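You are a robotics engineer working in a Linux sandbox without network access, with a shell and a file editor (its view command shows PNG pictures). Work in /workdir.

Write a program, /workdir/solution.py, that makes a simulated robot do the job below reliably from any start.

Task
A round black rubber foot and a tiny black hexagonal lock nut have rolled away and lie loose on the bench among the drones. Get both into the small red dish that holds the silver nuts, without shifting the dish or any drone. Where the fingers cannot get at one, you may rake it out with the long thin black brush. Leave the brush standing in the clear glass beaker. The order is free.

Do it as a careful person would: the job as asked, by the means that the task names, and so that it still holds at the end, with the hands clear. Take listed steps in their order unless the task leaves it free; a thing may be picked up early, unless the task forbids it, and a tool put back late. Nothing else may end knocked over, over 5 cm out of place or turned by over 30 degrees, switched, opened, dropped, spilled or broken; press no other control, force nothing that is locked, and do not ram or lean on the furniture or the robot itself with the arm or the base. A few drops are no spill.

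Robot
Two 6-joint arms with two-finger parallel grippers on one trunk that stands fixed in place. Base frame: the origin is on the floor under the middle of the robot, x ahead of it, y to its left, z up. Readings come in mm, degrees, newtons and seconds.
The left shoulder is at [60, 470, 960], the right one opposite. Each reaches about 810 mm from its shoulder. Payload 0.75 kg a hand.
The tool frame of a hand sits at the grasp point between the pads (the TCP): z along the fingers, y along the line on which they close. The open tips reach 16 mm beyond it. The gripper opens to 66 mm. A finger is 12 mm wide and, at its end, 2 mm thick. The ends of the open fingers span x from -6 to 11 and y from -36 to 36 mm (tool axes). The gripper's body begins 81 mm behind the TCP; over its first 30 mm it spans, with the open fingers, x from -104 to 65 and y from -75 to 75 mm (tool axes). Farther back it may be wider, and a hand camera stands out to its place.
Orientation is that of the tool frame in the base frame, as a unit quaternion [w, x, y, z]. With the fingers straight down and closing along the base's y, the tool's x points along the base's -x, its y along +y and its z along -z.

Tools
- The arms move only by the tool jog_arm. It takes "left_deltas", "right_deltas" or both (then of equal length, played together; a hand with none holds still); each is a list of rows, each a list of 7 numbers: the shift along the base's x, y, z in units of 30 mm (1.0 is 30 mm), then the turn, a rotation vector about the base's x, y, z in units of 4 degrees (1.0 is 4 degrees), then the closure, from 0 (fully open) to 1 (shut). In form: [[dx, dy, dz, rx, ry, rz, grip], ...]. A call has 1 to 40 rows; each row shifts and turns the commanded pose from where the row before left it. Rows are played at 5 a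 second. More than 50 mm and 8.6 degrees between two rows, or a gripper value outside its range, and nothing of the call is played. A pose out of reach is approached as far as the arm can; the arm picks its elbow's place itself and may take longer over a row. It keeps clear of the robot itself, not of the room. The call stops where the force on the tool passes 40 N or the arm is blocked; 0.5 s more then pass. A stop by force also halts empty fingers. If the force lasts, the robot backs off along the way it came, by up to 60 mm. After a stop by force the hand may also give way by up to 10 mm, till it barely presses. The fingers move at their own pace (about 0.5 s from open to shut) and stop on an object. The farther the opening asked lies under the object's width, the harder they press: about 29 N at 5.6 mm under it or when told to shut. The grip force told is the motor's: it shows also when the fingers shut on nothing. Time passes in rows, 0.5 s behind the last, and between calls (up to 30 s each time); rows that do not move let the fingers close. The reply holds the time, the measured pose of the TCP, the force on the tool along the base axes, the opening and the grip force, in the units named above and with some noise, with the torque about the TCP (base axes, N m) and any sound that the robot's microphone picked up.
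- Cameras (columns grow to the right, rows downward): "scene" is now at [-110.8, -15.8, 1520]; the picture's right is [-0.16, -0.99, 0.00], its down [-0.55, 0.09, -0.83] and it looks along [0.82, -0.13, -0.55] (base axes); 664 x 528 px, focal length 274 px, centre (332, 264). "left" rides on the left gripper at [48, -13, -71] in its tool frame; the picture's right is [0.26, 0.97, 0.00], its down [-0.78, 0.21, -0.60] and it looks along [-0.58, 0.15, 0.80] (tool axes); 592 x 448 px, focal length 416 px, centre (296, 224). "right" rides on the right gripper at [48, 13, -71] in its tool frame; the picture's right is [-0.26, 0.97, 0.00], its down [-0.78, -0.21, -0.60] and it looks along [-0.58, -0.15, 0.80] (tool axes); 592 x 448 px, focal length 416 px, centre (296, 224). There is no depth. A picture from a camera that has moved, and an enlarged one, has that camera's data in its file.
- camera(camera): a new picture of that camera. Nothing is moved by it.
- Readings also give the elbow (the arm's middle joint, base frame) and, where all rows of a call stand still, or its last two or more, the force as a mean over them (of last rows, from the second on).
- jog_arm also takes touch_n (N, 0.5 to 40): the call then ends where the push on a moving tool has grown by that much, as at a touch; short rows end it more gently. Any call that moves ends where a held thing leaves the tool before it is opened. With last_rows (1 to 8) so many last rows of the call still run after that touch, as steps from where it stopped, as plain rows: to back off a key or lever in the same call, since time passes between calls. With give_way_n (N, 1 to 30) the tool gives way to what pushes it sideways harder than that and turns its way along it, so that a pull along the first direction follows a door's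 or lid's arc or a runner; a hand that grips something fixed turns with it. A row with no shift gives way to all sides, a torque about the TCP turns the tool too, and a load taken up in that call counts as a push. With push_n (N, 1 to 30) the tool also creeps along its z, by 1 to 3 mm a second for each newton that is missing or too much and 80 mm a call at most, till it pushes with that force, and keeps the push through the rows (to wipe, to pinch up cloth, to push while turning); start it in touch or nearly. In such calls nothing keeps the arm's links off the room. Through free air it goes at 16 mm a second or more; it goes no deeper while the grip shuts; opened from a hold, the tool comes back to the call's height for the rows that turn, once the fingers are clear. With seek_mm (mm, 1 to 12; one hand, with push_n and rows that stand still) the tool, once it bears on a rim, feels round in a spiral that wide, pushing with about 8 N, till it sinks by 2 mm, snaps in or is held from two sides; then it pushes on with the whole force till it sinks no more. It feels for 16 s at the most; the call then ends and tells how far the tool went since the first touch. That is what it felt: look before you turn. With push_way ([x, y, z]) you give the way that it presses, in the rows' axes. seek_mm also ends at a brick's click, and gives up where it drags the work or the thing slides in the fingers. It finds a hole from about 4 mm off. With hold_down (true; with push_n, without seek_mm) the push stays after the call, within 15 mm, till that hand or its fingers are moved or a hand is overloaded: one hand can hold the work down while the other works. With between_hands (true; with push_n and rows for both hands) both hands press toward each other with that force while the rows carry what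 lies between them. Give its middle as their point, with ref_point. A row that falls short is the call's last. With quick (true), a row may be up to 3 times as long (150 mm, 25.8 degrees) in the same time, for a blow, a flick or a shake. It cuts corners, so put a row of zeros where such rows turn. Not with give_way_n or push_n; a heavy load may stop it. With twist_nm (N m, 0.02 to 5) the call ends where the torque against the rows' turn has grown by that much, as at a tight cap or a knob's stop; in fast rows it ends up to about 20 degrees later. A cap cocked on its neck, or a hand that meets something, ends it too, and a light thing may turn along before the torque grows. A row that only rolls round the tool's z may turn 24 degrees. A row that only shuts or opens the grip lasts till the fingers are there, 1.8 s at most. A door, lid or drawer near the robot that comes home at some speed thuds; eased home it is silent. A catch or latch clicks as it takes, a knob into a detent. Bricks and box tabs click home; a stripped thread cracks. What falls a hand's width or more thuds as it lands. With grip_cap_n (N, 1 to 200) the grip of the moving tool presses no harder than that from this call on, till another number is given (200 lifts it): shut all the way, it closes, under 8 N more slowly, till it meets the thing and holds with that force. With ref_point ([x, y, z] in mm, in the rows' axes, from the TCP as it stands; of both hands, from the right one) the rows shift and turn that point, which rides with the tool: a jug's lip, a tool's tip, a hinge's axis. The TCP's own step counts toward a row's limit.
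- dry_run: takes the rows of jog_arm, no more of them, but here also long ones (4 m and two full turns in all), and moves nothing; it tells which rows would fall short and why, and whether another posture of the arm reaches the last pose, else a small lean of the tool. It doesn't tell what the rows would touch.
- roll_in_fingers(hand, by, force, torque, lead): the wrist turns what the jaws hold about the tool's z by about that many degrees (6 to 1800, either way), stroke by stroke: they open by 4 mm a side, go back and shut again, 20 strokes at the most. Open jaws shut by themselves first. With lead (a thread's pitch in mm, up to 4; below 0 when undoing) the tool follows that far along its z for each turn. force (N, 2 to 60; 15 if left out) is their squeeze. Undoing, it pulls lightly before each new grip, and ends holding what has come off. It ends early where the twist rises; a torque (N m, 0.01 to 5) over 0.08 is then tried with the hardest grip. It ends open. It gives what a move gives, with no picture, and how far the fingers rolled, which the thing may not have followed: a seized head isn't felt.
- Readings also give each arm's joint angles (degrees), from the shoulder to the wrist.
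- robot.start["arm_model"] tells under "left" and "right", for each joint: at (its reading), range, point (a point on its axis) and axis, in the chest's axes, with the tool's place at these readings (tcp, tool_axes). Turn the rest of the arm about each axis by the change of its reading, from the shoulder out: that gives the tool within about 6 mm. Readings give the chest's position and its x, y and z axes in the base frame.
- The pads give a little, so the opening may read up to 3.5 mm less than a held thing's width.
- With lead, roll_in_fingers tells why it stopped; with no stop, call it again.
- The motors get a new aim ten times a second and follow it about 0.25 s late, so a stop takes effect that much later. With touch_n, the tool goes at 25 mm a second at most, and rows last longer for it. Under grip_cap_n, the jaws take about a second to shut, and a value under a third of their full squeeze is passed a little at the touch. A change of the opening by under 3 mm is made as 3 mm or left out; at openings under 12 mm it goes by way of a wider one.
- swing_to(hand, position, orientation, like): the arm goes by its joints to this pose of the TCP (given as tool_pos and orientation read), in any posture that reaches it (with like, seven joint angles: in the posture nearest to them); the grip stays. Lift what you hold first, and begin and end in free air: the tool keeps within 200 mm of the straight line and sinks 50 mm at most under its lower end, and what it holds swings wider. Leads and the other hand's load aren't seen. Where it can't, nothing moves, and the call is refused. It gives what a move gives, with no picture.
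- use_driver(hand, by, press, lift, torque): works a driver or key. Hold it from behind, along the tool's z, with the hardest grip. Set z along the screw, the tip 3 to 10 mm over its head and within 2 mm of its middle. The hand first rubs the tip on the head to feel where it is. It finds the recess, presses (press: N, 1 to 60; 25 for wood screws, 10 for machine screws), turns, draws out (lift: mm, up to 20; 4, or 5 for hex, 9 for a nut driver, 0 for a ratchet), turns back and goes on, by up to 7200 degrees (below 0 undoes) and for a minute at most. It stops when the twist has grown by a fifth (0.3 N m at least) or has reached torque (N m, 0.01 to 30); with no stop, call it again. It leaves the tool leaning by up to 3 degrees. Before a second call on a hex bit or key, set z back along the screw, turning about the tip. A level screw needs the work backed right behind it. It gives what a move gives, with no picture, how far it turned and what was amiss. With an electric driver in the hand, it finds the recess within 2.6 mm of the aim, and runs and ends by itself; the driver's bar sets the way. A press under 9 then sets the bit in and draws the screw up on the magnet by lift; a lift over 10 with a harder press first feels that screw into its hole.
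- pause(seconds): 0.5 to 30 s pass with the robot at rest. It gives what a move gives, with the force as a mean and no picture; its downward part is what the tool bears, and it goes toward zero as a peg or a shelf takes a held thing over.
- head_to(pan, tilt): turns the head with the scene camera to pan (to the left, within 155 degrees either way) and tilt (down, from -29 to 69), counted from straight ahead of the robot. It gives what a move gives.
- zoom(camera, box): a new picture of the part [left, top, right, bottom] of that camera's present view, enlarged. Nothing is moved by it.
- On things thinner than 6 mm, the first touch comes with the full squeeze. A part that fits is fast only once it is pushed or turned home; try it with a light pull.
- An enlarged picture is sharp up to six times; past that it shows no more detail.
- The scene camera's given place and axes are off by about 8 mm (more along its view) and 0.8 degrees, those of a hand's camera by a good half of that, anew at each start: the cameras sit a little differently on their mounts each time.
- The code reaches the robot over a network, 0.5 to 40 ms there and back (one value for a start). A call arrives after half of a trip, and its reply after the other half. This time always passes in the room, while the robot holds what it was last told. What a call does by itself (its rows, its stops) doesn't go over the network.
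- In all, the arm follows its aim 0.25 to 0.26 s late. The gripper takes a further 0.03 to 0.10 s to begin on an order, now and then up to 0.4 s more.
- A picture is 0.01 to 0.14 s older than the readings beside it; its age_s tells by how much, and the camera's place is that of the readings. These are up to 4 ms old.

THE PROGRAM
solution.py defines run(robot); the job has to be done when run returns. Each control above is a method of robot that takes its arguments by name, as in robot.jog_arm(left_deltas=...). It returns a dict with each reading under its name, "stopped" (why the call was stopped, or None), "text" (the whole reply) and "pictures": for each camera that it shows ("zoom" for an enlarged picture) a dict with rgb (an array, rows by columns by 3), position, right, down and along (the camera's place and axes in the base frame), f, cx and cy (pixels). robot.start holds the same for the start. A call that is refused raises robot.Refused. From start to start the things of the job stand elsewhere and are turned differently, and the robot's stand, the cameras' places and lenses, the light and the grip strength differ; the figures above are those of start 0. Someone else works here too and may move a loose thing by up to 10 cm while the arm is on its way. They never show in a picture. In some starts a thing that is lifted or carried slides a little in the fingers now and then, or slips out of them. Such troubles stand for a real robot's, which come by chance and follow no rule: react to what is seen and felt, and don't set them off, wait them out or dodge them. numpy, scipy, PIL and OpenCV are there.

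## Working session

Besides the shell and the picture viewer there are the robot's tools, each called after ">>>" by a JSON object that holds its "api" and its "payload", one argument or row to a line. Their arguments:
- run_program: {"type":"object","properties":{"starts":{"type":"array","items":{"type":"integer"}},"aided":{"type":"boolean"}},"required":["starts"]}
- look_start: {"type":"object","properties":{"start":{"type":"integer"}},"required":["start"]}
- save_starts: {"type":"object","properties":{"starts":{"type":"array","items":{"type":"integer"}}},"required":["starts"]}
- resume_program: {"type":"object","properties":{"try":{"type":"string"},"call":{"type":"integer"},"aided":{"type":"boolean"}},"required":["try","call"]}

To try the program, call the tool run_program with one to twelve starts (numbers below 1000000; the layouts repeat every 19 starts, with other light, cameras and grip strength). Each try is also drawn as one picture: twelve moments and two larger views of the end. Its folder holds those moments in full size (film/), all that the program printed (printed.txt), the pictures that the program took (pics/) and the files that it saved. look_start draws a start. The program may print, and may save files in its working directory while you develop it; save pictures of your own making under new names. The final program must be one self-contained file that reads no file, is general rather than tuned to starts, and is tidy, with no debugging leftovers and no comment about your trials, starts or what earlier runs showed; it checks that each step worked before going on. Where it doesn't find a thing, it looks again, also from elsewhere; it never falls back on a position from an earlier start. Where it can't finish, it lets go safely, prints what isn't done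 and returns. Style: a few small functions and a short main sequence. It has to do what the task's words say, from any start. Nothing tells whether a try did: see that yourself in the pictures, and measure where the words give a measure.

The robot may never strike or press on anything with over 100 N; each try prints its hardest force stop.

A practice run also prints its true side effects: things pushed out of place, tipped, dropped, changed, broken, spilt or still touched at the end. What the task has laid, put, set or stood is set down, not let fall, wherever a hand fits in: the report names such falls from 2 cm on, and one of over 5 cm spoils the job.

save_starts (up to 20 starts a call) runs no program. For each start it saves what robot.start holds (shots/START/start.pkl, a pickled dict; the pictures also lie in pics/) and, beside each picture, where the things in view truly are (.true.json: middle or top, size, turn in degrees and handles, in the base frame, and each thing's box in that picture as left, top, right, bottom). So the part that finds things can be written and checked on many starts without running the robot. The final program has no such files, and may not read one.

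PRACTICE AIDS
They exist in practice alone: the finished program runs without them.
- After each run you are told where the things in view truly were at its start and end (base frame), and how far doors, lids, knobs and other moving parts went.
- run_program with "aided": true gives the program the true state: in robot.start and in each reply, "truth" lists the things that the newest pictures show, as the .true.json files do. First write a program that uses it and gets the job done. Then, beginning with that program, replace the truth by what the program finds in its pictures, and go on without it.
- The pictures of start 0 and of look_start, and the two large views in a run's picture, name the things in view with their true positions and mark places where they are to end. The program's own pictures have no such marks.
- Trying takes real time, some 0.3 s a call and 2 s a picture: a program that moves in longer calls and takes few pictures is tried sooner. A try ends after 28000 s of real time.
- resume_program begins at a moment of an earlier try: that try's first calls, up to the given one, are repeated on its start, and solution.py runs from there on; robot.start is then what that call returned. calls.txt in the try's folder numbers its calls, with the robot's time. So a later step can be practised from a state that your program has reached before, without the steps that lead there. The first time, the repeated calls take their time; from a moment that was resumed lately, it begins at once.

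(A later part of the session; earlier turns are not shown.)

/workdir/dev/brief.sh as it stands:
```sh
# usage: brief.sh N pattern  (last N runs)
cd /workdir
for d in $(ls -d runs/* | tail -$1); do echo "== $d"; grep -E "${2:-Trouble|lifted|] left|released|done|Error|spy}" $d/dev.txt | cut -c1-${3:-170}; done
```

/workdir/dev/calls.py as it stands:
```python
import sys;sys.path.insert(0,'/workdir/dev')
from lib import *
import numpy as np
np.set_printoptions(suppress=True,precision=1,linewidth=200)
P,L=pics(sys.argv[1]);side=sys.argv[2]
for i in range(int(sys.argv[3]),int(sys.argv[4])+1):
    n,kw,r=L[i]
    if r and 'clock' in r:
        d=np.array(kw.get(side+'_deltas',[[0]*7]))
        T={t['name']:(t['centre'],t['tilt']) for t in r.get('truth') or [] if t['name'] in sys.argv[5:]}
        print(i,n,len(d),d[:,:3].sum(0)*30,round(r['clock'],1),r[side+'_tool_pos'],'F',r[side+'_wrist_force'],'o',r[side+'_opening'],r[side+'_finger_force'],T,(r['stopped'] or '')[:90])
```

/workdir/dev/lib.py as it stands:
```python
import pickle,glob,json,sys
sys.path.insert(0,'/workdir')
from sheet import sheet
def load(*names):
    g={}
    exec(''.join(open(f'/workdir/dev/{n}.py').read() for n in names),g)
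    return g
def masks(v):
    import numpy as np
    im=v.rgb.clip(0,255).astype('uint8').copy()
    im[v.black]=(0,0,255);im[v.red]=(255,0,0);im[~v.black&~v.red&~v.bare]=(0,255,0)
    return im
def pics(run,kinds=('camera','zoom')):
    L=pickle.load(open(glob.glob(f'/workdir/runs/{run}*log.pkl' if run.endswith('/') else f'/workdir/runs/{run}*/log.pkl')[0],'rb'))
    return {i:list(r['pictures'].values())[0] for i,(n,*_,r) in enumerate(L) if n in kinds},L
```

>>> {"api": "run_program", "payload": {
  "starts": [93,63,89,70,95,96,97,98],
  "aided": true
}}

```text
start 93: the program ran to its end; ended at 192 s after 151 calls; force stops 0; side effects: none; picture: runs/041_start93/film.png
truly, at the start (base frame, mm): rubber foot middle [324.0, -52.0, 911.0], turned 154.0 degrees; nut dish middle [447.0, 22.0, 911.0], turned 159.0 degrees; lock nut middle [360.0, -263.0, 904.0], turned -70.0 degrees; flux brush middle [347.0, 102.0, 906.0], turned -90.0 degrees; lab beaker middle [398.0, 318.0, 947.0], turned -74.0 degrees; propeller nut middle [391.0, -225.0, 938.0], turned -90.0 degrees; long-range drone motor middle [391.0, -225.0, 920.0], turned to 0.0 degrees (shut 0.0, open 360.0); spare nut middle [462.0, -1.0, 906.0], turned 174.0 degrees; propeller middle [532.0, -191.0, 904.0], turned 157.0 degrees; long-range drone middle [485.0, -355.0, 945.0], turned -94.0 degrees; propeller nut middle [590.0, -236.0, 938.0], turned -90.0 degrees; screw-on propeller middle [323.0, -475.0, 1000.0], turned -90.0 degrees; cargo drone motor middle [329.0, -486.0, 987.0], turned to -0.0 degrees (shut 0.0, open 360.0); long-range drone motor middle [590.0, -236.0, 920.0], turned to 0.0 degrees (shut 0.0, open 360.0); scout drone motor middle [678.0, 163.0,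 1059.0], turned to -0.0 degrees (shut 0.0, open 360.0)
truly, at the end (base frame, mm): rubber foot middle [460.0, 21.0, 913.0], turned 168.0 degrees; nut dish middle [447.0, 22.0, 911.0], turned 159.0 degrees; lock nut middle [444.0, 36.0, 906.0], turned -91.0 degrees; flux brush middle [410.0, 298.0, 977.0], turned 152.0 degrees; lab beaker middle [398.0, 317.0, 947.0], turned -74.0 degrees; cargo drone tracking ball middle [362.0, -559.0, 1109.0], turned 178.0 degrees; cargo drone tracking ball middle [361.0, -543.0, 1076.0], turned 178.0 degrees; screw-on propeller middle [323.0, -475.0, 1000.0], turned -90.0 degrees; cargo drone motor middle [329.0, -486.0, 987.0], turned to -0.0 degrees (shut 0.0, open 360.0); propeller nut middle [362.0, -468.0, 938.0], turned -90.0 degrees; long-range drone motor middle [362.0, -468.0, 920.0], turned to 0.0 degrees (shut 0.0, open 360.0); cargo drone middle [439.0, -628.0, 1000.0], turned 178.0 degrees; screw-on propeller middle [535.0, -482.0, 1000.0], turned -90.0 degrees; cargo drone motor middle [541.0, -493.0, 987.0], turned to -0.0 degrees (shut 0.0, open 360.0); propeller nut middle [391.0, -225.0, 938.0], turned -90.0 degrees; long-range drone middle [485.0, -355.0, 945.0], turned -94.0 degrees
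truly, parts that move: long-range drone motor turns from 0 (shut) to 360 (open) degrees: 0 at the start, 0 to 0 on the way, 0 at the end; cargo drone motor turns from 0 (shut) to 360 (open) degrees: -0 at the start, -0 to -0 on the way, -0 at the end; long-range drone motor turns from 0 (shut) to 360 (open) degrees: 0 at the start, 0 to 0 on the way, 0 at the end; scout drone motor turns from 0 (shut) to 360 (open) degrees: -0 at the start, -0 to -0 on the way, -0 at the end; cargo drone motor turns from 0 (shut) to 360 (open) degrees: -0 at the start, -0 to -0 on the way, -0 at the end; long-range drone motor turns from 0 (shut) to 360 (open) degrees: 0 at the start, 0 to 0 on the way, 0 at the end; cargo drone motor turns from 0 (shut) to 360 (open) degrees: -0 at the start, -0 to -0 on the way, -0 at the end; long-range drone motor turns from 0 (shut) to 360 (open) degrees: 0 at the start, 0 to 0 on the way, 0 at the end

start 63: the program ran to its end; ended at 196 s after 151 calls; force stops 0; side effects: none; picture: runs/041_start63/film.png
truly, at the start (base frame, mm): rubber foot middle [481.0, -56.0, 911.0], turned 44.0 degrees; nut dish middle [436.0, 61.0, 911.0], turned 11.0 degrees; flux brush middle [347.0, 102.0, 906.0], turned -90.0 degrees; lab beaker middle [517.0, 209.0, 947.0], turned 94.0 degrees; cargo drone tracking ball middle [362.0, -559.0, 1109.0], turned 178.0 degrees; cargo drone tracking ball middle [361.0, -543.0, 1076.0], turned 178.0 degrees; screw-on propeller middle [323.0, -475.0, 1000.0], turned -90.0 degrees; cargo drone motor middle [329.0, -486.0, 987.0], turned to -0.0 degrees (shut 0.0, open 360.0); propeller nut middle [362.0, -468.0, 938.0], turned -90.0 degrees; long-range drone motor middle [362.0, -468.0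, 920.0], turned to 0.0 degrees (shut 0.0, open 360.0); cargo drone middle [439.0, -628.0, 1000.0], turned 178.0 degrees; screw-on propeller middle [535.0, -482.0, 1000.0], turned -90.0 degrees; cargo drone motor middle [541.0, -493.0, 987.0], turned to -0.0 degrees (shut 0.0, open 360.0); spare nut middle [411.0, 72.0, 906.0], turned 26.0 degrees; long-range drone middle [485.0, -355.0, 945.0], turned -94.0 degrees; spare nut middle [434.0, 78.0, 906.0], turned 60.0 degrees
truly, at the end (base frame, mm): rubber foot middle [430.0, 57.0, 913.0], turned 53.0 degrees; nut dish middle [436.0, 61.0, 911.0], turned 11.0 degrees; lock nut middle [451.0, 69.0, 906.0], turned 46.0 degrees; flux brush middle [521.0, 186.0, 970.0], turned 107.0 degrees; lab beaker middle [517.0, 209.0, 947.0], turned 94.0 degrees; cargo drone tracking ball middle [362.0, -559.0, 1109.0], turned 178.0 degrees; cargo drone tracking ball middle [361.0, -543.0, 1076.0], turned 178.0 degrees; screw-on propeller middle [323.0, -475.0, 1000.0], turned -90.0 degrees; cargo drone motor middle [329.0, -486.0, 987.0], turned to -0.0 degrees (shut 0.0, open 360.0); propeller nut middle [362.0, -468.0, 938.0], turned -90.0 degrees; long-range drone motor middle [362.0, -468.0, 920.0], turned to 0.0 degrees (shut 0.0, open 360.0); cargo drone middle [439.0, -628.0, 1000.0], turned 178.0 degrees; screw-on propeller middle [535.0, -482.0, 1000.0], turned -90.0 degrees; cargo drone motor middle [541.0, -493.0, 987.0], turned to -0.0 degrees (shut 0.0, open 360.0); propeller nut middle [391.0, -225.0, 938.0], turned -90.0 degrees; long-range drone middle [485.0, -355.0, 945.0], turned -94.0 degrees
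truly, parts that move: cargo drone motor turns from 0 (shut) to 360 (open) degrees: -0 at the start, -0 to -0 on the way, -0 at the end; long-range drone motor turns from 0 (shut) to 360 (open) degrees: 0 at the start, 0 to 0 on the way, 0 at the end; cargo drone motor turns from 0 (shut) to 360 (open) degrees: -0 at the start, -0 to -0 on the way, -0 at the end; long-range drone motor turns from 0 (shut) to 360 (open) degrees: 0 at the start, 0 to 0 on the way, 0 at the end; long-range drone motor turns from 0 (shut) to 360 (open) degrees: 0 at the start, 0 to 0 on the way, 0 at the end; cargo drone motor turns from 0 (shut) to 360 (open) degrees: -0 at the start, -0 to -0 on the way, -0 at the end; long-range drone motor turns from 0 (shut) to 360 (open) degrees: 0 at the start, 0 to 0 on the way, 0 at the end; long-range drone motor turns from 0 (shut) to 360 (open) degrees: 0 at the start, 0 to 0 on the way, 0 at the end

start 89: the program ran to its end; ended at 199 s after 158 calls; force stops 0; side effects: none; picture: runs/041_start89/film.png
truly, at the start (base frame, mm): rubber foot middle [326.0, -104.0, 911.0], turned 49.0 degrees; nut dish middle [460.0, 38.0, 911.0], turned -8.0 degrees; flux brush middle [347.0, 152.0, 906.0], turned -90.0 degrees; lab beaker middle [512.0, 404.0, 947.0], turned -37.0 degrees; cargo drone tracking ball middle [362.0, -509.0, 1109.0], turned 178.0 degrees; cargo drone tracking ball middle [361.0, -493.0, 1076.0], turned 178.0 degrees; screw-on propeller middle [323.0, -425.0, 1000.0], turned -90.0 degrees; cargo drone motor middle [329.0, -436.0, 987.0], turned to -0.0 degrees (shut 0.0, open 360.0); propeller nut middle [362.0, -418.0, 938.0], turned -90.0 degrees; cargo drone middle [439.0, -578.0, 1000.0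], turned 178.0 degrees; long-range drone motor middle [362.0, -418.0, 920.0], turned to 0.0 degrees (shut 0.0, open 360.0); screw-on propeller middle [535.0, -432.0, 1000.0], turned -90.0 degrees; screw-on propeller middle [310.0, -720.0, 1000.0], turned -90.0 degrees; cargo drone motor middle [541.0, -443.0, 987.0], turned to -0.0 degrees (shut 0.0, open 360.0); cargo drone motor middle [320.0, -713.0, 987.0], turned to -0.0 degrees (shut 0.0, open 360.0); cargo drone tracking ball middle [567.0, -536.0, 1000.0], turned 178.0 degrees
truly, at the end (base frame, mm): rubber foot middle [447.0, 39.0, 913.0], turned 69.0 degrees; nut dish middle [460.0, 38.0, 911.0], turned -7.0 degrees; lock nut middle [481.0, 37.0, 906.0], turned 34.0 degrees; flux brush middle [525.0, 383.0, 971.0], turned 128.0 degrees; lab beaker middle [512.0, 404.0, 947.0], turned -37.0 degrees; cargo drone tracking ball middle [362.0, -509.0, 1109.0], turned 178.0 degrees; cargo drone tracking ball middle [361.0, -493.0, 1076.0], turned 178.0 degrees; screw-on propeller middle [323.0, -425.0, 1000.0], turned -90.0 degrees; cargo drone motor middle [329.0, -436.0, 987.0], turned to -0.0 degrees (shut 0.0, open 360.0); propeller nut middle [362.0, -418.0, 938.0], turned -90.0 degrees; long-range drone motor middle [362.0, -418.0, 920.0], turned to 0.0 degrees (shut 0.0, open 360.0); cargo drone middle [439.0, -578.0, 1000.0], turned 178.0 degrees; screw-on propeller middle [535.0, -432.0, 1000.0], turned -90.0 degrees; screw-on propeller middle [310.0, -720.0, 1000.0], turned -90.0 degrees; cargo drone motor middle [541.0, -443.0, 987.0], turned to -0.0 degrees (shut 0.0, open 360.0); cargo drone motor middle [320.0, -713.0, 987.0], turned to -0.0 degrees (shut 0.0, open 360.0)
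truly, parts that move: cargo drone motor turns from 0 (shut) to 360 (open) degrees: -0 at the start, -0 to -0 on the way, -0 at the end; long-range drone motor turns from 0 (shut) to 360 (open) degrees: 0 at the start, 0 to 0 on the way, 0 at the end; cargo drone motor turns from 0 (shut) to 360 (open) degrees: -0 at the start, -0 to -0 on the way, -0 at the end; cargo drone motor turns from 0 (shut) to 360 (open) degrees: -0 at the start, -0 to -0 on the way, -0 at the end; long-range drone motor turns from 0 (shut) to 360 (open) degrees: 0 at the start, 0 to 0 on the way, 0 at the end; cargo drone motor turns from 0 (shut) to 360 (open) degrees: -0 at the start, -0 to -0 on the way, -0 at the end; long-range drone motor turns from 0 (shut) to 360 (open) degrees: 0 at the start, 0 to 0 on the way, 0 at the end; long-range drone motor turns from 0 (shut) to 360 (open) degrees: 0 at the start, 0 to 0 on the way, 0 at the end

start 70: the program ran to its end; ended at 199 s after 154 calls; force stops 0; side effects: none; picture: runs/041_start70/film.png
truly, at the start (base frame, mm): rubber foot middle [326.0, -104.0, 911.0], turned 49.0 degrees; nut dish middle [460.0, 38.0, 911.0], turned -8.0 degrees; flux brush middle [347.0, 152.0, 906.0], turned -90.0 degrees; lab beaker middle [512.0, 404.0, 947.0], turned -37.0 degrees; cargo drone tracking ball middle [362.0, -509.0, 1109.0], turned 178.0 degrees; cargo drone tracking ball middle [361.0, -493.0, 1076.0], turned 178.0 degrees; screw-on propeller middle [323.0, -425.0, 1000.0], turned -90.0 degrees; cargo drone motor middle [329.0, -436.0, 987.0], turned to -0.0 degrees (shut 0.0, open 360.0); propeller nut middle [362.0, -418.0, 938.0], turned -90.0 degrees; cargo drone middle [439.0, -578.0, 1000.0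], turned 178.0 degrees; long-range drone motor middle [362.0, -418.0, 920.0], turned to 0.0 degrees (shut 0.0, open 360.0); screw-on propeller middle [535.0, -432.0, 1000.0], turned -90.0 degrees; screw-on propeller middle [310.0, -720.0, 1000.0], turned -90.0 degrees; cargo drone motor middle [541.0, -443.0, 987.0], turned to -0.0 degrees (shut 0.0, open 360.0); cargo drone tracking ball middle [567.0, -536.0, 1000.0], turned 178.0 degrees; propeller nut middle [552.0, -436.0, 938.0], turned -90.0 degrees
truly, at the end (base frame, mm): rubber foot middle [454.0, 22.0, 914.0], turned 29.0 degrees; nut dish middle [462.0, 22.0, 911.0], turned -8.0 degrees; lock nut middle [478.0, 31.0, 906.0], turned -145.0 degrees; flux brush middle [522.0, 381.0, 972.0], turned 125.0 degrees; lab beaker middle [511.0, 404.0, 947.0], turned -37.0 degrees; cargo drone tracking ball middle [362.0, -509.0, 1109.0], turned 178.0 degrees; cargo drone tracking ball middle [361.0, -493.0, 1076.0], turned 178.0 degrees; screw-on propeller middle [323.0, -425.0, 1000.0], turned -90.0 degrees; cargo drone motor middle [329.0, -436.0, 987.0], turned to -0.0 degrees (shut 0.0, open 360.0); propeller nut middle [362.0, -418.0, 938.0], turned -90.0 degrees; long-range drone motor middle [362.0, -418.0, 920.0], turned to 0.0 degrees (shut 0.0, open 360.0); cargo drone middle [439.0, -578.0, 1000.0], turned 178.0 degrees; screw-on propeller middle [535.0, -432.0, 1000.0], turned -90.0 degrees; screw-on propeller middle [310.0, -720.0, 1000.0], turned -90.0 degrees; cargo drone motor middle [541.0, -443.0, 987.0], turned to -0.0 degrees (shut 0.0, open 360.0); cargo drone tracking ball middle [567.0, -536.0, 1000.0], turned 178.0 degrees
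truly, parts that move: cargo drone motor turns from 0 (shut) to 360 (open) degrees: -0 at the start, -0 to -0 on the way, -0 at the end; long-range drone motor turns from 0 (shut) to 360 (open) degrees: 0 at the start, 0 to 0 on the way, 0 at the end; cargo drone motor turns from 0 (shut) to 360 (open) degrees: -0 at the start, -0 to -0 on the way, -0 at the end; long-range drone motor turns from 0 (shut) to 360 (open) degrees: 0 at the start, 0 to 0 on the way, 0 at the end; long-range drone motor turns from 0 (shut) to 360 (open) degrees: 0 at the start, 0 to 0 on the way, 0 at the end; long-range drone motor turns from 0 (shut) to 360 (open) degrees: 0 at the start, 0 to 0 on the way, 0 at the end; cargo drone motor turns from 0 (shut) to 360 (open) degrees: -0 at the start, -0 to -0 on the way, -0 at the end; box clasp turns from 0 (shut) to 120 (open) degrees: 0 at the start, 0 to 0 on the way, 0 at the end

start 95: the program ran to its end; ended at 204 s after 159 calls; force stops 0; side effects: none; picture: runs/041_start95/film.png
truly, at the start (base frame, mm): rubber foot middle [480.0, -165.0, 911.0], turned -97.0 degrees; nut dish middle [513.0, -24.0, 911.0], turned 171.0 degrees; lock nut middle [410.0, -263.0, 904.0], turned -70.0 degrees; flux brush middle [397.0, 102.0, 906.0], turned -90.0 degrees; lab beaker middle [582.0, 111.0, 947.0], turned -136.0 degrees; propeller nut middle [441.0, -225.0, 938.0], turned -90.0 degrees; long-range drone motor middle [441.0, -225.0, 920.0], turned to 0.0 degrees (shut 0.0, open 360.0); spare nut middle [487.0, -34.0, 906.0], turned -154.0 degrees; spare nut middle [494.0, -9.0, 906.0], turned 177.0 degrees; spare nut middle [510.0, -41.0, 906.0], turned -140.0 degrees; spare nut middle [518.0, -6.0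, 906.0], turned -166.0 degrees; spare nut middle [533.0, -43.0, 906.0], turned -174.0 degrees; spare nut middle [544.0, -12.0, 906.0], turned -170.0 degrees; screw-on propeller middle [373.0, -475.0, 1000.0], turned -90.0 degrees; cargo drone motor middle [379.0, -486.0, 987.0], turned to -0.0 degrees (shut 0.0, open 360.0); propeller middle [581.0, -191.0, 904.0], turned 157.0 degrees
truly, at the end (base frame, mm): rubber foot middle [529.0, -24.0, 913.0], turned -79.0 degrees; nut dish middle [513.0, -24.0, 911.0], turned 171.0 degrees; lock nut middle [505.0, -24.0, 906.0], turned 19.0 degrees; flux brush middle [577.0, 89.0, 976.0], turned 108.0 degrees; lab beaker middle [582.0, 111.0, 947.0], turned -136.0 degrees; cargo drone tracking ball middle [411.0, -559.0, 1109.0], turned 178.0 degrees; cargo drone tracking ball middle [411.0, -543.0, 1076.0], turned 178.0 degrees; screw-on propeller middle [373.0, -475.0, 1000.0], turned -90.0 degrees; cargo drone motor middle [379.0, -486.0, 987.0], turned to -0.0 degrees (shut 0.0, open 360.0); propeller nut middle [411.0, -468.0, 938.0], turned -90.0 degrees; long-range drone motor middle [411.0, -468.0, 920.0], turned to 0.0 degrees (shut 0.0, open 360.0); cargo drone middle [489.0, -628.0, 1000.0], turned 178.0 degrees; propeller nut middle [441.0, -225.0, 938.0], turned -90.0 degrees; screw-on propeller middle [585.0, -482.0, 1000.0], turned -90.0 degrees; cargo drone motor middle [591.0, -493.0, 987.0], turned to -0.0 degrees (shut 0.0, open 360.0); long-range drone motor middle [441.0, -225.0, 920.0], turned to 0.0 degrees (shut 0.0, open 360.0)
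truly, parts that move: long-range drone motor turns from 0 (shut) to 360 (open) degrees: 0 at the start, 0 to 0 on the way, 0 at the end; cargo drone motor turns from 0 (shut) to 360 (open) degrees: -0 at the start, -0 to -0 on the way, -0 at the end; cargo drone motor turns from 0 (shut) to 360 (open) degrees: -0 at the start, -0 to -0 on the way, -0 at the end; long-range drone motor turns from 0 (shut) to 360 (open) degrees: 0 at the start, 0 to 0 on the way, 0 at the end; cargo drone motor turns from 0 (shut) to 360 (open) degrees: -0 at the start, -0 to -0 on the way, -0 at the end; long-range drone motor turns from 0 (shut) to 360 (open) degrees: 0 at the start, 0 to 0 on the way, 0 at the end; cargo drone motor turns from 0 (shut) to 360 (open) degrees: -0 at the start, -0 to -0 on the way, -0 at the end; long-range drone motor turns from 0 (shut) to 360 (open) degrees: 0 at the start, 0 to 0 on the way, 0 at the end

start 96: the program ran to its end; ended at 195 s after 158 calls; force stops 0; side effects: none; picture: runs/041_start96/film.png
truly, at the start (base frame, mm): rubber foot middle [453.0, -201.0, 911.0], turned 180.0 degrees; nut dish middle [494.0, -38.0, 911.0], turned -73.0 degrees; flux brush middle [397.0, 52.0, 906.0], turned -90.0 degrees; lab beaker middle [624.0, 220.0, 947.0], turned 159.0 degrees; propeller nut middle [441.0, -275.0, 938.0], turned -90.0 degrees; long-range drone motor middle [441.0, -275.0, 920.0], turned to 0.0 degrees (shut 0.0, open 360.0); spare nut middle [476.0, -42.0, 906.0], turned -50.0 degrees; spare nut middle [488.0, -62.0, 906.0], turned -67.0 degrees; spare nut middle [470.0, -16.0, 906.0], turned -54.0 degrees; spare nut middle [514.0, -57.0, 906.0], turned -38.0 degrees; spare nut middle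 [510.0, -34.0, 906.0], turned -24.0 degrees; spare nut middle [502.0, -12.0, 906.0], turned -58.0 degrees; calibration key middle [655.0, 563.0, 945.0], slid to -0.0 (shut 0.0, open 2.0)
truly, at the end (base frame, mm): rubber foot middle [495.0, -43.0, 913.0], turned -174.0 degrees; nut dish middle [494.0, -38.0, 911.0], turned -73.0 degrees; lock nut middle [504.0, -24.0, 906.0], turned 164.0 degrees; flux brush middle [620.0, 197.0, 975.0], turned 114.0 degrees; lab beaker middle [624.0, 220.0, 947.0], turned 159.0 degrees; cargo drone tracking ball middle [412.0, -609.0, 1109.0], turned 178.0 degrees; cargo drone tracking ball middle [411.0, -593.0, 1076.0], turned 178.0 degrees; screw-on propeller middle [373.0, -525.0, 1000.0], turned -90.0 degrees; cargo drone motor middle [379.0, -536.0, 987.0], turned to -0.0 degrees (shut 0.0, open 360.0); propeller nut middle [412.0, -518.0, 938.0], turned -90.0 degrees; long-range drone motor middle [412.0, -518.0, 920.0], turned to 0.0 degrees (shut 0.0, open 360.0); propeller nut middle [441.0, -275.0, 938.0], turned -90.0 degrees; long-range drone motor middle [441.0, -275.0, 920.0], turned to 0.0 degrees (shut 0.0, open 360.0); long-range drone middle [535.0, -405.0, 945.0], turned -94.0 degrees; screw-on propeller middle [585.0, -532.0, 1000.0], turned -90.0 degrees; cargo drone middle [489.0, -678.0, 1000.0], turned 178.0 degrees
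truly, parts that move: long-range drone motor turns from 0 (shut) to 360 (open) degrees: 0 at the start, 0 to 0 on the way, 0 at the end; calibration key slides from 0 (shut) to 2 (open) mm: -0 at the start, -0 to -0 on the way, -0 at the end; cargo drone motor turns from 0 (shut) to 360 (open) degrees: -0 at the start, -0 to -0 on the way, -0 at the end; long-range drone motor turns from 0 (shut) to 360 (open) degrees: 0 at the start, 0 to 0 on the way, 0 at the end; long-range drone motor turns from 0 (shut) to 360 (open) degrees: 0 at the start, 0 to 0 on the way, 0 at the end; cargo drone motor turns from 0 (shut) to 360 (open) degrees: -0 at the start, -0 to -0 on the way, -0 at the end; cargo drone motor turns from 0 (shut) to 360 (open) degrees: -0 at the start, -0 to -0 on the way, -0 at the end; long-range drone motor turns from 0 (shut) to 360 (open) degrees: 0 at the start, 0 to 0 on the way, 0 at the end

start 97: the program ran to its end; ended at 205 s after 165 calls; force stops 0; side effects: none; picture: runs/041_start97/film.png
truly, at the start (base frame, mm): rubber foot middle [389.0, -117.0, 911.0], turned -82.0 degrees; nut dish middle [480.0, -120.0, 911.0], turned -90.0 degrees; lock nut middle [360.0, -313.0, 904.0], turned -70.0 degrees; flux brush middle [347.0, 52.0, 906.0], turned -90.0 degrees; lab beaker middle [434.0, 258.0, 947.0], turned 36.0 degrees; propeller nut middle [391.0, -275.0, 938.0], turned -90.0 degrees; long-range drone motor middle [391.0, -275.0, 920.0], turned to 0.0 degrees (shut 0.0, open 360.0); spare nut middle [461.0, -118.0, 906.0], turned -67.0 degrees; spare nut middle [468.0, -141.0, 906.0], turned -84.0 degrees; spare nut middle [463.0, -92.0, 906.0], turned -71.0 degrees; spare nut middle [494.0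, -144.0, 906.0], turned -55.0 degrees; spare nut middle [497.0, -121.0, 906.0], turned -41.0 degrees; spare nut middle [496.0, -98.0, 906.0], turned -75.0 degrees; calibration key middle [605.0, 563.0, 945.0], slid to -0.0 (shut 0.0, open 2.0); propeller middle [531.0, -241.0, 904.0], turned 157.0 degrees; pitch stick middle [653.0, 571.0, 969.0], turned to 0.0 degrees (shut 0.0, open 24.0)
truly, at the end (base frame, mm): rubber foot middle [478.0, -109.0, 913.0], turned -73.0 degrees; nut dish middle [480.0, -120.0, 911.0], turned -90.0 degrees; lock nut middle [483.0, -131.0, 906.0], turned 45.0 degrees; flux brush middle [445.0, 237.0, 971.0], turned 121.0 degrees; lab beaker middle [434.0, 258.0, 947.0], turned 36.0 degrees; cargo drone tracking ball middle [361.0, -609.0, 1109.0], turned 178.0 degrees; cargo drone tracking ball middle [361.0, -593.0, 1076.0], turned 178.0 degrees; screw-on propeller middle [323.0, -525.0, 1000.0], turned -90.0 degrees; cargo drone motor middle [329.0, -536.0, 987.0], turned to -0.0 degrees (shut 0.0, open 360.0); propeller nut middle [361.0, -518.0, 938.0], turned -90.0 degrees; long-range drone motor middle [361.0, -518.0, 920.0], turned to 0.0 degrees (shut 0.0, open 360.0); propeller nut middle [391.0, -275.0, 938.0], turned -90.0 degrees; long-range drone motor middle [391.0, -275.0, 920.0], turned to 0.0 degrees (shut 0.0, open 360.0); long-range drone middle [484.0, -405.0, 945.0], turned -94.0 degrees; screw-on propeller middle [535.0, -532.0, 1000.0], turned -90.0 degrees; cargo drone motor middle [541.0, -543.0, 987.0], turned to -0.0 degrees (shut 0.0, open 360.0)
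truly, parts that move: long-range drone motor turns from 0 (shut) to 360 (open) degrees: 0 at the start, 0 to 0 on the way, 0 at the end; calibration key slides from 0 (shut) to 2 (open) mm: -0 at the start, -0 to -0 on the way, -0 at the end; pitch stick turns from 0 (shut) to 24 (open) degrees: 0 at the start, 0 to 0 on the way, 0 at the end; cargo drone motor turns from 0 (shut) to 360 (open) degrees: -0 at the start, -0 to -0 on the way, -0 at the end; long-range drone motor turns from 0 (shut) to 360 (open) degrees: 0 at the start, 0 to 0 on the way, 0 at the end; long-range drone motor turns from 0 (shut) to 360 (open) degrees: 0 at the start, 0 to 0 on the way, 0 at the end; cargo drone motor turns from 0 (shut) to 360 (open) degrees: -0 at the start, -0 to -0 on the way, -0 at the end; long-range drone motor turns from 0 (shut) to 360 (open) degrees: 0 at the start, 0 to 0 on the way, 0 at the end

start 98: the program ran to its end; ended at 187 s after 149 calls; force stops 0; side effects: none; picture: runs/041_start98/film.png
truly, at the start (base frame, mm): rubber foot middle [320.0, 4.0, 911.0], turned 52.0 degrees; nut dish middle [449.0, 69.0, 911.0], turned -46.0 degrees; flux brush middle [347.0, 152.0, 906.0], turned -90.0 degrees; lab beaker middle [434.0, 396.0, 947.0], turned -10.0 degrees; cargo drone tracking ball middle [362.0, -509.0, 1109.0], turned 178.0 degrees; cargo drone tracking ball middle [361.0, -493.0, 1076.0], turned 178.0 degrees; screw-on propeller middle [323.0, -425.0, 1000.0], turned -90.0 degrees; cargo drone motor middle [329.0, -436.0, 987.0], turned to -0.0 degrees (shut 0.0, open 360.0); propeller nut middle [362.0, -418.0, 938.0], turned -90.0 degrees; cargo drone middle [439.0, -578.0, 1000.0], turned 178.0 degrees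; long-range drone motor middle [362.0, -418.0, 920.0], turned to 0.0 degrees (shut 0.0, open 360.0); screw-on propeller middle [535.0, -432.0, 1000.0], turned -90.0 degrees; screw-on propeller middle [310.0, -720.0, 1000.0], turned -90.0 degrees; cargo drone motor middle [541.0, -443.0, 987.0], turned to -0.0 degrees (shut 0.0, open 360.0); cargo drone tracking ball middle [567.0, -536.0, 1000.0], turned 178.0 degrees; propeller nut middle [552.0, -436.0, 938.0], turned -90.0 degrees
truly, at the end (base frame, mm): rubber foot middle [440.0, 79.0, 913.0], turned 62.0 degrees; nut dish middle [449.0, 69.0, 911.0], turned -46.0 degrees; lock nut middle [464.0, 68.0, 906.0], turned 62.0 degrees; flux brush middle [448.0, 376.0, 971.0], turned 125.0 degrees; lab beaker middle [434.0, 396.0, 947.0], turned -10.0 degrees; cargo drone tracking ball middle [362.0, -509.0, 1109.0], turned 178.0 degrees; cargo drone tracking ball middle [361.0, -493.0, 1076.0], turned 178.0 degrees; screw-on propeller middle [323.0, -425.0, 1000.0], turned -90.0 degrees; cargo drone motor middle [329.0, -436.0, 987.0], turned to -0.0 degrees (shut 0.0, open 360.0); long-range drone motor middle [362.0, -418.0, 920.0], turned to 0.0 degrees (shut 0.0, open 360.0); cargo drone middle [439.0, -578.0, 1000.0], turned 178.0 degrees; screw-on propeller middle [535.0, -432.0, 1000.0], turned -90.0 degrees; screw-on propeller middle [310.0, -720.0, 1000.0], turned -90.0 degrees; cargo drone motor middle [541.0, -443.0, 987.0], turned to -0.0 degrees (shut 0.0, open 360.0); cargo drone tracking ball middle [567.0, -536.0, 1000.0], turned 178.0 degrees; long-range drone middle [485.0, -305.0, 945.0], turned -94.0 degrees
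truly, parts that move: cargo drone motor turns from 0 (shut) to 360 (open) degrees: -0 at the start, -0 to -0 on the way, -0 at the end; long-range drone motor turns from 0 (shut) to 360 (open) degrees: 0 at the start, 0 to 0 on the way, 0 at the end; cargo drone motor turns from 0 (shut) to 360 (open) degrees: -0 at the start, -0 to -0 on the way, -0 at the end; long-range drone motor turns from 0 (shut) to 360 (open) degrees: 0 at the start, 0 to 0 on the way, 0 at the end; cargo drone motor turns from 0 (shut) to 360 (open) degrees: -0 at the start, -0 to -0 on the way, -0 at the end; long-range drone motor turns from 0 (shut) to 360 (open) degrees: 0 at the start, 0 to 0 on the way, 0 at the end; long-range drone motor turns from 0 (shut) to 360 (open) degrees: 0 at the start, 0 to 0 on the way, 0 at the end; box clasp turns from 0 (shut) to 120 (open) degrees: 0 at the start, 0 to 0 on the way, 0 at the end
```

```bash
cd /workdir; sh dev/brief.sh 8 "Trouble|grasped lock|twist -?[0-9]+ |lifted lock|letting go (lock|rubber)|] left|done|Error|spy" 150; cat runs/041_start70/dev.txt | grep -v mount | cut -c1-220 | sed -n '1,60p'
```

```text
== runs/041_start63
[35 43] grasped lock nut 10.2 11.8
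[36 44] twist -25 12.0
[45 56] grasped lock nut 9.1 10.1
[46 57] lifted lock nut 9.1 base [ 2.6 -0.  16.4] shift [  7.3 -10.9   0.1]
[54 71] letting go lock nut 9.1 ('err', ([-1.6, -2. ]), 'z', 908.0, 'tilt', 36, 'dish', [436.0, 61.0])
[56 74] left lock nut ('err', ([4.3, 2. ]), 'z', 902.0, 'tilt', 0, 'dish', [436.0, 61.0])
[95 123] letting go rubber foot 21.1 ('err', ([3.6, 0.4]), 'z', 904.0, 'tilt', 2, 'dish', [436.0, 61.0])
[97 126] left rubber foot ('err', ([ 4.3, -0.8]), 'z', 902.0, 'tilt', 0, 'dish', [436.0, 61.0])
All done.
== runs/041_start70
[33 41] grasped lock nut 10.2 13.7
[34 43] twist -25 13.8
[43 56] grasped lock nut 8.8 16.5
[44 58] lifted lock nut 8.8 base [ 4.2 -0.  15.9] shift [ 9.5 -5.6 -0. ]
[53 71] letting go lock nut 8.8 ('err', ([ 0.5, -0.6]), 'z', 909.0, 'tilt', 32, 'dish', [460.0, 38.0])
[55 75] left lock nut ('err', ([-2.8, -6.9]), 'z', 902.0, 'tilt', 0, 'dish', [460.0, 38.0])
[98 127] letting go rubber foot 18.7 ('err', ([0.6, 3.7]), 'z', 896.0, 'tilt', 75, 'dish', [465.0, 22.0])
[100 130] left rubber foot ('err', ([-2.1,  1.1]), 'z', 895.0, 'tilt', 82, 'dish', [462.0, 22.0])
All done.
== runs/041_start89
[33 39] grasped lock nut 9.9 17.5
[34 41] twist -25 12.1
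[47 56] grasped lock nut 9.0 10.8
[48 58] lifted lock nut 9.0 base [ 3.1 -0.  16.1] shift [8.2 5.3 0.1]
[57 72] letting go lock nut 9.0 ('err', ([-1.1,  2. ]), 'z', 908.0, 'tilt', 37, 'dish', [460.0, 38.0])
[59 75] left lock nut ('err', ([-7.9,  0.1]), 'z', 902.0, 'tilt', 0, 'dish', [460.0, 38.0])
[102 126] letting go rubber foot 20.8 ('err', ([1.6, 2.8]), 'z', 902.0, 'tilt', 10, 'dish', [460.0, 38.0])
[104 130] left rubber foot ('err', ([ 2. , -0.4]), 'z', 902.0, 'tilt', 0, 'dish', [460.0, 38.0])
All done.
== runs/041_start93
[32 38] grasped lock nut 9.7 16.0
[33 40] twist -25 12.2
[41 50] grasped lock nut 9.1 8.9
[42 52] lifted lock nut 8.9 base [ 4.3  0.  16. ] shift [-18.6   0.6   0.8]
[49 64] letting go lock nut 8.9 ('err', ([1.1, 2.7]), 'z', 910.0, 'tilt', 21, 'dish', [447.0, 22.0])
[51 67] left lock nut ('err', ([ -3.2, -14. ]), 'z', 902.0, 'tilt', 180, 'dish', [447.0, 22.0])
[92 116] letting go rubber foot 21.1 ('err', ([ 0.1, -0.8]), 'z', 905.0, 'tilt', 0, 'dish', [447.0, 22.0])
[94 120] left rubber foot ('err', ([ 0.5, -1.7]), 'z', 902.0, 'tilt', 0, 'dish', [447.0, 22.0])
All done.
== runs/041_start95
[35 43] grasped lock nut 10.1 10.6
[36 45] twist -25 12.2
[45 56] grasped lock nut 7.9 22.9
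[46 58] lifted lock nut 7.9 base [ 3.2 -0.  17.9] shift [-4.5 -9.1  0.6]
[56 73] letting go lock nut 7.9 ('err', ([3.5, 2.3]), 'z', 909.0, 'tilt', 27, 'dish', [513.0, -24.0])
[58 76] left lock nut ('err', ([-3.1, -0.7]), 'z', 902.0, 'tilt', 0, 'dish', [513.0, -24.0])
[102 129] letting go rubber foot 21.2 ('err', ([1.3, 0.7]), 'z', 904.0, 'tilt', 3, 'dish', [513.0, -24.0])
[104 133] left rubber foot ('err', ([0.2, 1.5]), 'z', 902.0, 'tilt', 0, 'dish', [513.0, -24.0])
All done.
== runs/041_start96
[33 40] grasped lock nut 8.8 13.5
[34 41] lifted lock nut 8.8 base [ 4.   0.  15.6] shift [ 8.1 10.8  1.5]
[46 58] letting go lock nut 8.4 ('err', ([-1.8,  7.3]), 'z', 918.0, 'tilt', 14, 'dish', [494.0, -38.0])
[48 60] left lock nut ('err', ([ 1.5, 14.7]), 'z', 899.0, 'tilt', 98, 'dish', [494.0, -38.0])
Trouble: the rubber foot is no longer before the fingers
[100 122] letting go rubber foot 20.8 ('err', ([-0. ,  0.8]), 'z', 904.0, 'tilt', 5, 'dish', [494.0, -38.0])
[102 124] left rubber foot ('err', ([0.9, 0.5]), 'z', 902.0, 'tilt', 0, 'dish', [494.0, -38.0])
All done.
== runs/041_start97
[36 43] grasped lock nut 9.7 17.5
[37 45] twist -25 14.0
[47 61] grasped lock nut 8.9 14.9
[48 62] lifted lock nut 8.9 base [ 3.4  0.  16.4] shift [-3.7 -7.9 -0.3]
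[60 79] letting go lock nut 8.7 ('err', ([-1., -1.]), 'z', 912.0, 'tilt', 4, 'dish', [480.0, -120.0])
[62 82] left lock nut ('err', ([ 4., -1.]), 'z', 902.0, 'tilt', 0, 'dish', [480.0, -120.0])
[103 128] letting go rubber foot 20.9 ('err', ([-3., -0.]), 'z', 905.0, 'tilt', 0, 'dish', [480.0, -120.0])
[105 131] left rubber foot ('err', ([-3., -0.]), 'z', 902.0, 'tilt', 0, 'dish', [480.0, -120.0])
All done.
== runs/041_start98
[32 36] grasped lock nut 10.1 11.5
[33 36] twist -25 12.6
[41 47] grasped lock nut 9.0 11.4
[42 49] lifted lock nut 9.0 base [ 3.3  0.  15.7] shift [-8.5 17.7  1.8]
[50 63] letting go lock nut 9.0 ('err', ([-0.2,  4.2]), 'z', 911.0, 'tilt', 32, 'dish', [449.0, 69.0])
[52 66] left lock nut ('err', ([ 2.9, -7.1]), 'z', 902.0, 'tilt', 0, 'dish', [449.0, 69.0])
[93 114] letting go rubber foot 21.0 ('err', ([ 0.4, -2.5]), 'z', 903.0, 'tilt', 1, 'dish', [449.0, 69.0])
[95 118] left rubber foot ('err', ([ 0.4, -2.5]), 'z', 902.0, 'tilt', 0, 'dish', [449.0, 69.0])
All done.
[10 7] contents s(-1,-17) s(-24,-14) s(1,18) s(-21,12) s(21,-16) s(26,16)
[10 7] bench scene beaker [493. 391. 995.] dish (([445.2,  32.9]), 322) sights [[[351.0, -215.0]], [[317.0, -108.0]], [[327.0, 193.0]]] placed []
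[10 7] plan lock nut 17.8 right tilt 0 swing 90 elbow 105
[13 14] locate lock nut [ 4.3 -6.3  0. ] ('true', [360.0, -213.0, 904.0], 0, ([-5.2, -8.4, -4. ]))
[13 14] track [ 0.4 -0.1  0. ] 77
[15 17] track [4.9 4.  0. ] 75
[25 28] touch 900.0 [5.6, 5.3, 12.9] 
[26 28] track [ 1.1 -0.3  0. ] 79
[31 33] track [-0.8 -0.1  0. ] 78
[31 33] centred 900.0 [ 0.2  0.5 -0.1]
[33 41] grasped lock nut 10.2 13.7
[34 43] twist -25 13.8
[35 43] track [-0.8 -1.2  0. ] 79
[41 50] track [ 0.4 -1.6  0. ] 66
[41 50] centred 900.0 [-1.2 -0.   0.3]
[43 56] grasped lock nut 8.8 16.5
[44 58] lifted lock nut 8.8 base [ 4.2 -0.  15.9] shift [ 9.5 -5.6 -0. ]
[44 58] spot [-12.  -4.   0.] -5.7 right tilt 30 swing -10 elbow 62
[46 63] dish [ 7.1  1.9 -6. ] twist [-0.9  0.8 -1.8] seen 201 ('true', [460.0, 38.0, 911.0], 0, ([  1.8,  -8.8, -17.1]))
[48 64] dish [ 1.1 -2.1 -0.9] twist [-0.9  1.1 -1.8] seen 203 ('true', [460.0, 38.0, 911.0], 0, ([  2.4,  -7.8, -16.3]))
[53 71] letting go lock nut 8.8 ('err', ([ 0.5, -0.6]), 'z', 909.0, 'tilt', 32, 'dish', [460.0, 38.0])
[55 75] left lock nut ('err', ([-2.8, -6.9]), 'z', 902.0, 'tilt', 0, 'dish', [460.0, 38.0])
[63 81] contents l(-11,-11) s(1,18) s(-21,12) s(22,-16) s(-1,-17) s(-25,-14) s(27,16)
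[63 81] bench scene beaker [493. 391. 995.] dish (([445.3,  32.9]), 322) sights [[], [[317.0, -108.0]], [[327.0, 193.0]]] placed ['l']
[63 81] plan rubber foot 10.0 left tilt 30 swing 0 elbow 62
[66 88] locate rubber foot [ 2.8 17.4  0. ] ('true', [326.0, -104.0, 911.0], 0, ([ -6.6,  13.7, -11. ]))
[66 88] track [ 0. -0.  0.] 93
[68 91] track [7.8 0.2 0. ] 94
[79 103] touch 904.5 [-0.5, -1.8, -5.6] 
[80 103] track [0.3 1.8 0. ] 89
[86 110] track [ 0.5 -0.1  0. ] 93
[86 110] centred 904.5 [-0.8 -0.3  0.9]
[88 114] grasped rubber foot 20.1 26.1
[89 116] lifted rubber foot 19.0 base [11.9 -0.  15.6] shift [ 8.1 24.2  4.5]
[89 116] spot [10.  0.  0.] -6.1 left tilt 30 swing -20 elbow 78
[91 119] dish [  3.  -15.8  -2.3] twist [-1.5  2.8  0.2] seen 188 ('true', [460.0, 38.0, 911.0], 0, ([-3.6,  3.4, -8.8]))
[93 120] dish [-0.9  0.  -1.1] twist [-1.4  2.7  0.5] seen 197 ('true', [460.0, 38.0, 911.0], 0, ([ -0.7,   5.5, -10.1]))
[98 127] letting go rubber foot 18.7 ('err', ([0.6, 3.7]), 'z', 896.0, 'tilt', 75, 'dish', [465.0, 22.0])
[100 130] left rubber foot ('err', ([-2.1,  1.1]), 'z', 895.0, 'tilt', 82, 'dish', [462.0, 22.0])
[108 136] contents r(3,-1) s(-1,20) s(21,-17) s(-38,-33) s(-21,11) s(27,15) s(-26,-16)
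[108 136] bench scene beaker [493. 391. 995.] dish (([446.8,  17. ]), 320) sights [[], [], [[327.0, 193.0]]] placed ['l', 'r']
[108 136] plan brush 1.0 left tilt 30 swing -45 elbow 122 inward -30
[111 142] locate brush [ 3.4 -2.6  0. ] ('true', [347.0, 152.0, 906.0], 90, ([-16.2,  38.1,  -6. ]))
[111 142] track [0. 0. 0.] 0.3
[113 145] track [11.4 -0.3  0. ] 1.1
[120 154] touch 905.8 [-3.3, 5.1, 4.1] 
[127 161] centred 905.8 [ 0.6 -1.8  0.2]
[128 162] grasped brush 6.1 25.8
[129 165] lifted brush 5.8 base [21.8 -0.   7.5] shift [13.3  3.5  5.8]
[132 174] end [ 494.1  391.9 1019.9] expected [ 492.3  392.7 1018.1] ('brush-beaker', ([-12., -20., 161.]), [1026.0, 1191.0], 'tilt', 87, 'beaker', [512.0, 404.0, 947.0], 0)
[143 186] touch 1011.3 [4.0, -1.6, 3.4] ('brush-beaker', ([-16., -23.,  39.]), [903.0, 1068.0], 'tilt', 87, 'beaker', [512.0, 404.0, 947.0], 0)
[144 188] letting go brush 5.8 ('brush-beaker', ([  3., -31.,  39.]), [904.0, 1067.0], 'tilt', 87, 'beaker', [511.0, 404.0, 947.0], 0)
[146 191] released ('brush-beaker', ([ 11., -23.,  25.]), [894.0, 1049.0], 'tilt', 59, 'beaker', [511.0, 404.0, 947.0], 0)
[154 198] contents r(3,-1) s(-1,20) s(21,-17) s(-38,-33) s(-21,11) s(27,15) s(-26,-16)
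[154 198] bench scene beaker [493. 391. 995.] dish (([446.8,  17. ]), 320) sights [[], [], []] placed ['l', 'b', 'r']
All done.
```

```bash
cd /workdir; python dev/calls.py 041_start70/ left 67 100 'rubber foot' 'nut dish' | cut -c1-230; cat dev/show.py; python dev/show.py 041_start70/ r 68 80 86 91 93
```

```text
67 jog_arm 9 [ 43.  -69.6 -94.2] 91.4 [304.3, -59.2, 955.4] F [-8.9, 16.1, -1.1] o 44.9 0.0 {'rubber foot': ([326.0, -104.0, 911.0], 0), 'nut dish': ([460.0, 38.0, 911.0], 0)} 
69 jog_arm 6 [ 22.  -30.5 -19.3] 94.2 [325.6, -93.5, 936.2] F [-10.3, 20.9, -2.6] o 44.9 0.1 {'rubber foot': ([326.0, -104.0, 911.0], 0), 'nut dish': ([460.0, 38.0, 911.0], 0)} 
70 jog_arm 2 [ 0.4  1.9 17.3] 95.1 [327.3, -92.6, 932.1] F [11.8, -23.8, 1.0] o 44.9 0.2 {'rubber foot': ([326.0, -104.0, 911.0], 0), 'nut dish': ([460.0, 38.0, 911.0], 0)} 
71 jog_arm 2 [ 0.4  0.  -4.9] 96.0 [327.1, -91.8, 928.7] F [9.6, -22.2, 0.0] o 44.9 0.0 {'rubber foot': ([326.0, -104.0, 911.0], 0), 'nut dish': ([460.0, 38.0, 911.0], 0)} 
72 jog_arm 2 [ 0.   0.  -3.3] 96.9 [327.6, -91.5, 926.7] F [8.1, -18.3, 0.3] o 44.9 0.0 {'rubber foot': ([326.0, -104.0, 911.0], 0), 'nut dish': ([460.0, 38.0, 911.0], 0)} 
73 jog_arm 2 [ 0.   0.  -1.3] 97.8 [327.4, -90.8, 925.3] F [9.3, -22.5, 0.3] o 44.9 0.0 {'rubber foot': ([326.0, -104.0, 911.0], 0), 'nut dish': ([460.0, 38.0, 911.0], 0)} 
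74 jog_arm 2 [ 0.  0. -2.] 98.8 [327.9, -91.2, 925.6] F [8.0, -18.5, 1.3] o 44.9 0.1 {'rubber foot': ([326.0, -104.0, 911.0], 0), 'nut dish': ([460.0, 38.0, 911.0], 0)} 
75 jog_arm 2 [ 0.  0. -2.] 99.7 [328.1, -91.4, 925.7] F [8.9, -18.8, 1.3] o 44.9 0.1 {'rubber foot': ([326.0, -104.0, 911.0], 0), 'nut dish': ([460.0, 38.0, 911.0], 0)} 
76 jog_arm 2 [ 0.  0. -2.] 100.6 [328.2, -91.7, 925.1] F [8.6, -18.4, 1.4] o 44.9 0.1 {'rubber foot': ([326.0, -104.0, 911.0], 0), 'nut dish': ([460.0, 38.0, 911.0], 0)} 
77 jog_arm 2 [ 0.  0. -2.] 101.5 [327.8, -91.0, 922.8] F [6.7, -17.2, 2.0] o 44.9 0.2 {'rubber foot': ([326.0, -104.0, 911.0], 0), 'nut dish': ([460.0, 38.0, 911.0], 0)} 
78 jog_arm 2 [ 0.  0. -2.] 102.4 [328.1, -91.3, 922.8] F [7.3, -16.6, 1.2] o 44.9 0.0 {'rubber foot': ([326.0, -104.0, 911.0], 0), 'nut dish': ([460.0, 38.0, 911.0], 0)} 
79 jog_arm 2 [0.  0.  7.5] 103.3 [327.1, -89.5, 921.9] F [-0.5, -1.8, -5.6] o 44.9 0.1 {'rubber foot': ([326.0, -104.0, 911.0], 0), 'nut dish': ([460.0, 38.0, 911.0], 0)} 
81 jog_arm 4 [-0.3  1.1 11.6] 105.6 [327.4, -89.0, 927.9] F [-0.6, -0.1, -8.7] o 44.9 0.1 {'rubber foot': ([326.0, -104.0, 911.0], 0), 'nut dish': ([460.0, 38.0, 911.0], 0)} 
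82 jog_arm 3 [-3.5  7.4  4.8] 106.7 [325.0, -84.2, 939.8] F [10.0, -22.1, -1.7] o 44.9 0.1 {'rubber foot': ([326.0, -104.0, 911.0], 0), 'nut dish': ([460.0, 38.0, 911.0], 0)} 
83 jog_arm 4 [  0.7  -1.8 -27.1] 108.0 [325.8, -85.8, 936.3] F [1.5, -3.9, 6.0] o 44.9 0.0 {'rubber foot': ([326.0, -104.0, 911.0], 0), 'nut dish': ([460.0, 38.0, 911.0], 0)} 
84 jog_arm 2 [ 0.  0. -6.] 109.0 [326.2, -85.4, 930.8] F [0.9, -3.9, 6.8] o 44.9 0.1 {'rubber foot': ([326.0, -104.0, 911.0], 0), 'nut dish': ([460.0, 38.0, 911.0], 0)} 
85 jog_arm 2 [ 0.  0. -2.] 109.9 [326.3, -86.1, 927.9] F [0.3, -3.9, 5.2] o 44.9 0.0 {'rubber foot': ([326.0, -104.0, 911.0], 0), 'nut dish': ([460.0, 38.0, 911.0], 0)} 
87 jog_arm 2 [0. 0. 0.] 113.4 [327.0, -85.1, 924.0] F [-1.2, 1.3, 4.4] o 21.8 5.5 {'rubber foot': ([325.0, -105.0, 912.0], 1), 'nut dish': ([460.0, 38.0, 911.0], 0)} 
88 jog_arm 2 [0. 0. 0.] 114.3 [327.1, -85.2, 923.9] F [-4.4, 9.7, -0.4] o 20.1 26.1 {'rubber foot': ([325.0, -105.0, 912.0], 1), 'nut dish': ([460.0, 38.0, 911.0], 0)} 
89 jog_arm 5 [ 2.2  0.9 79.5] 115.8 [327.8, -86.2, 976.9] F [2.0, -4.4, -6.4] o 19.0 23.1 {'rubber foot': ([328.0, -106.0, 963.0], 6), 'nut dish': ([460.0, 38.0, 911.0], 0)} 
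90 jog_arm 13 [ 84.2 217.   14.3] 119.1 [414.4, 129.4, 1006.8] F [13.1, -11.7, 0.4] o 19.0 23.2 {'rubber foot': ([418.0, 113.0, 989.0], 7), 'nut dish': ([460.0, 38.0, 911.0], 0)} 
92 jog_arm 4 [ 19.  -37.8 -46.5] 120.5 [430.3, 97.8, 972.4] F [-11.9, 10.5, -2.3] o 19.0 23.1 {'rubber foot': ([432.0, 80.0, 955.0], 7), 'nut dish': ([460.0, 38.0, 911.0], 0)} 
94 jog_arm 6 [ 21.  -53.   -8.5] 122.3 [452.0, 44.0, 963.1] F [-13.8, 13.9, -3.6] o 19.0 22.9 {'rubber foot': ([454.0, 26.0, 946.0], 7), 'nut dish': ([460.0, 38.0, 911.0], 0)} 
95 jog_arm 4 [ -1.2   0.8 -29. ] 123.6 [452.3, 42.8, 940.1] F [3.0, -1.9, 6.5] o 19.0 22.8 {'rubber foot': ([453.0, 24.0, 922.0], 7), 'nut dish': ([460.0, 38.0, 911.0], 0)} 
96 jog_arm 4 [ 0.   0.3 -7.7] 124.9 [453.4, 40.7, 938.0] F [7.7, -7.6, 12.5] o 19.0 22.9 {'rubber foot': ([454.0, 22.0, 921.0], 6), 'nut dish': ([461.0, 37.0, 911.0], 0)} 
97 jog_arm 2 [ 0.  0. -6.] 125.8 [453.6, 40.5, 937.5] F [6.3, -5.6, 14.5] o 19.0 23.0 {'rubber foot': ([455.0, 21.0, 921.0], 6), 'nut dish': ([461.0, 36.0, 911.0], 0)} 
98 jog_arm 2 [ 0.  0. -6.] 126.8 [452.8, 42.0, 925.8] F [3.2, -1.6, 8.4] o 18.7 21.7 {'rubber foot': ([454.0, 20.0, 915.0], 75), 'nut dish': ([465.0, 22.0, 911.0], 0)} 
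99 jog_arm 2 [0. 0. 0.] 127.9 [452.0, 42.7, 921.6] F [-2.2, 1.0, 6.0] o 26.2 0.0 {'rubber foot': ([454.0, 22.0, 914.0], 82), 'nut dish': ([462.0, 22.0, 911.0], 0)} 
100 jog_arm 7 [ 0.5 -1.4 67.2] 129.8 [451.0, 42.9, 958.9] F [-0.6, 1.5, -8.9] o 26.2 0.0 {'rubber foot': ([454.0, 22.0, 914.0], 82), 'nut dish': ([462.0, 22.0, 911.0], 0)} 
import sys;sys.path.insert(0,'/workdir/dev')
from lib import *
globals().update(load('m_head','m_see'))
P,L=pics(sys.argv[1]);ks=[int(k) for k in sys.argv[3:]];mode=sys.argv[2]
ims=[P[k]['rgb'] for k in ks] if 'r' in mode else []
if 'm' in mode: ims+=[masks(View(P[k])) for k in ks]
sheet(ims,min(len(ks),4 if len(ks)!=6 else 3),'/tmp/a.png',ks*2,0.8)
```

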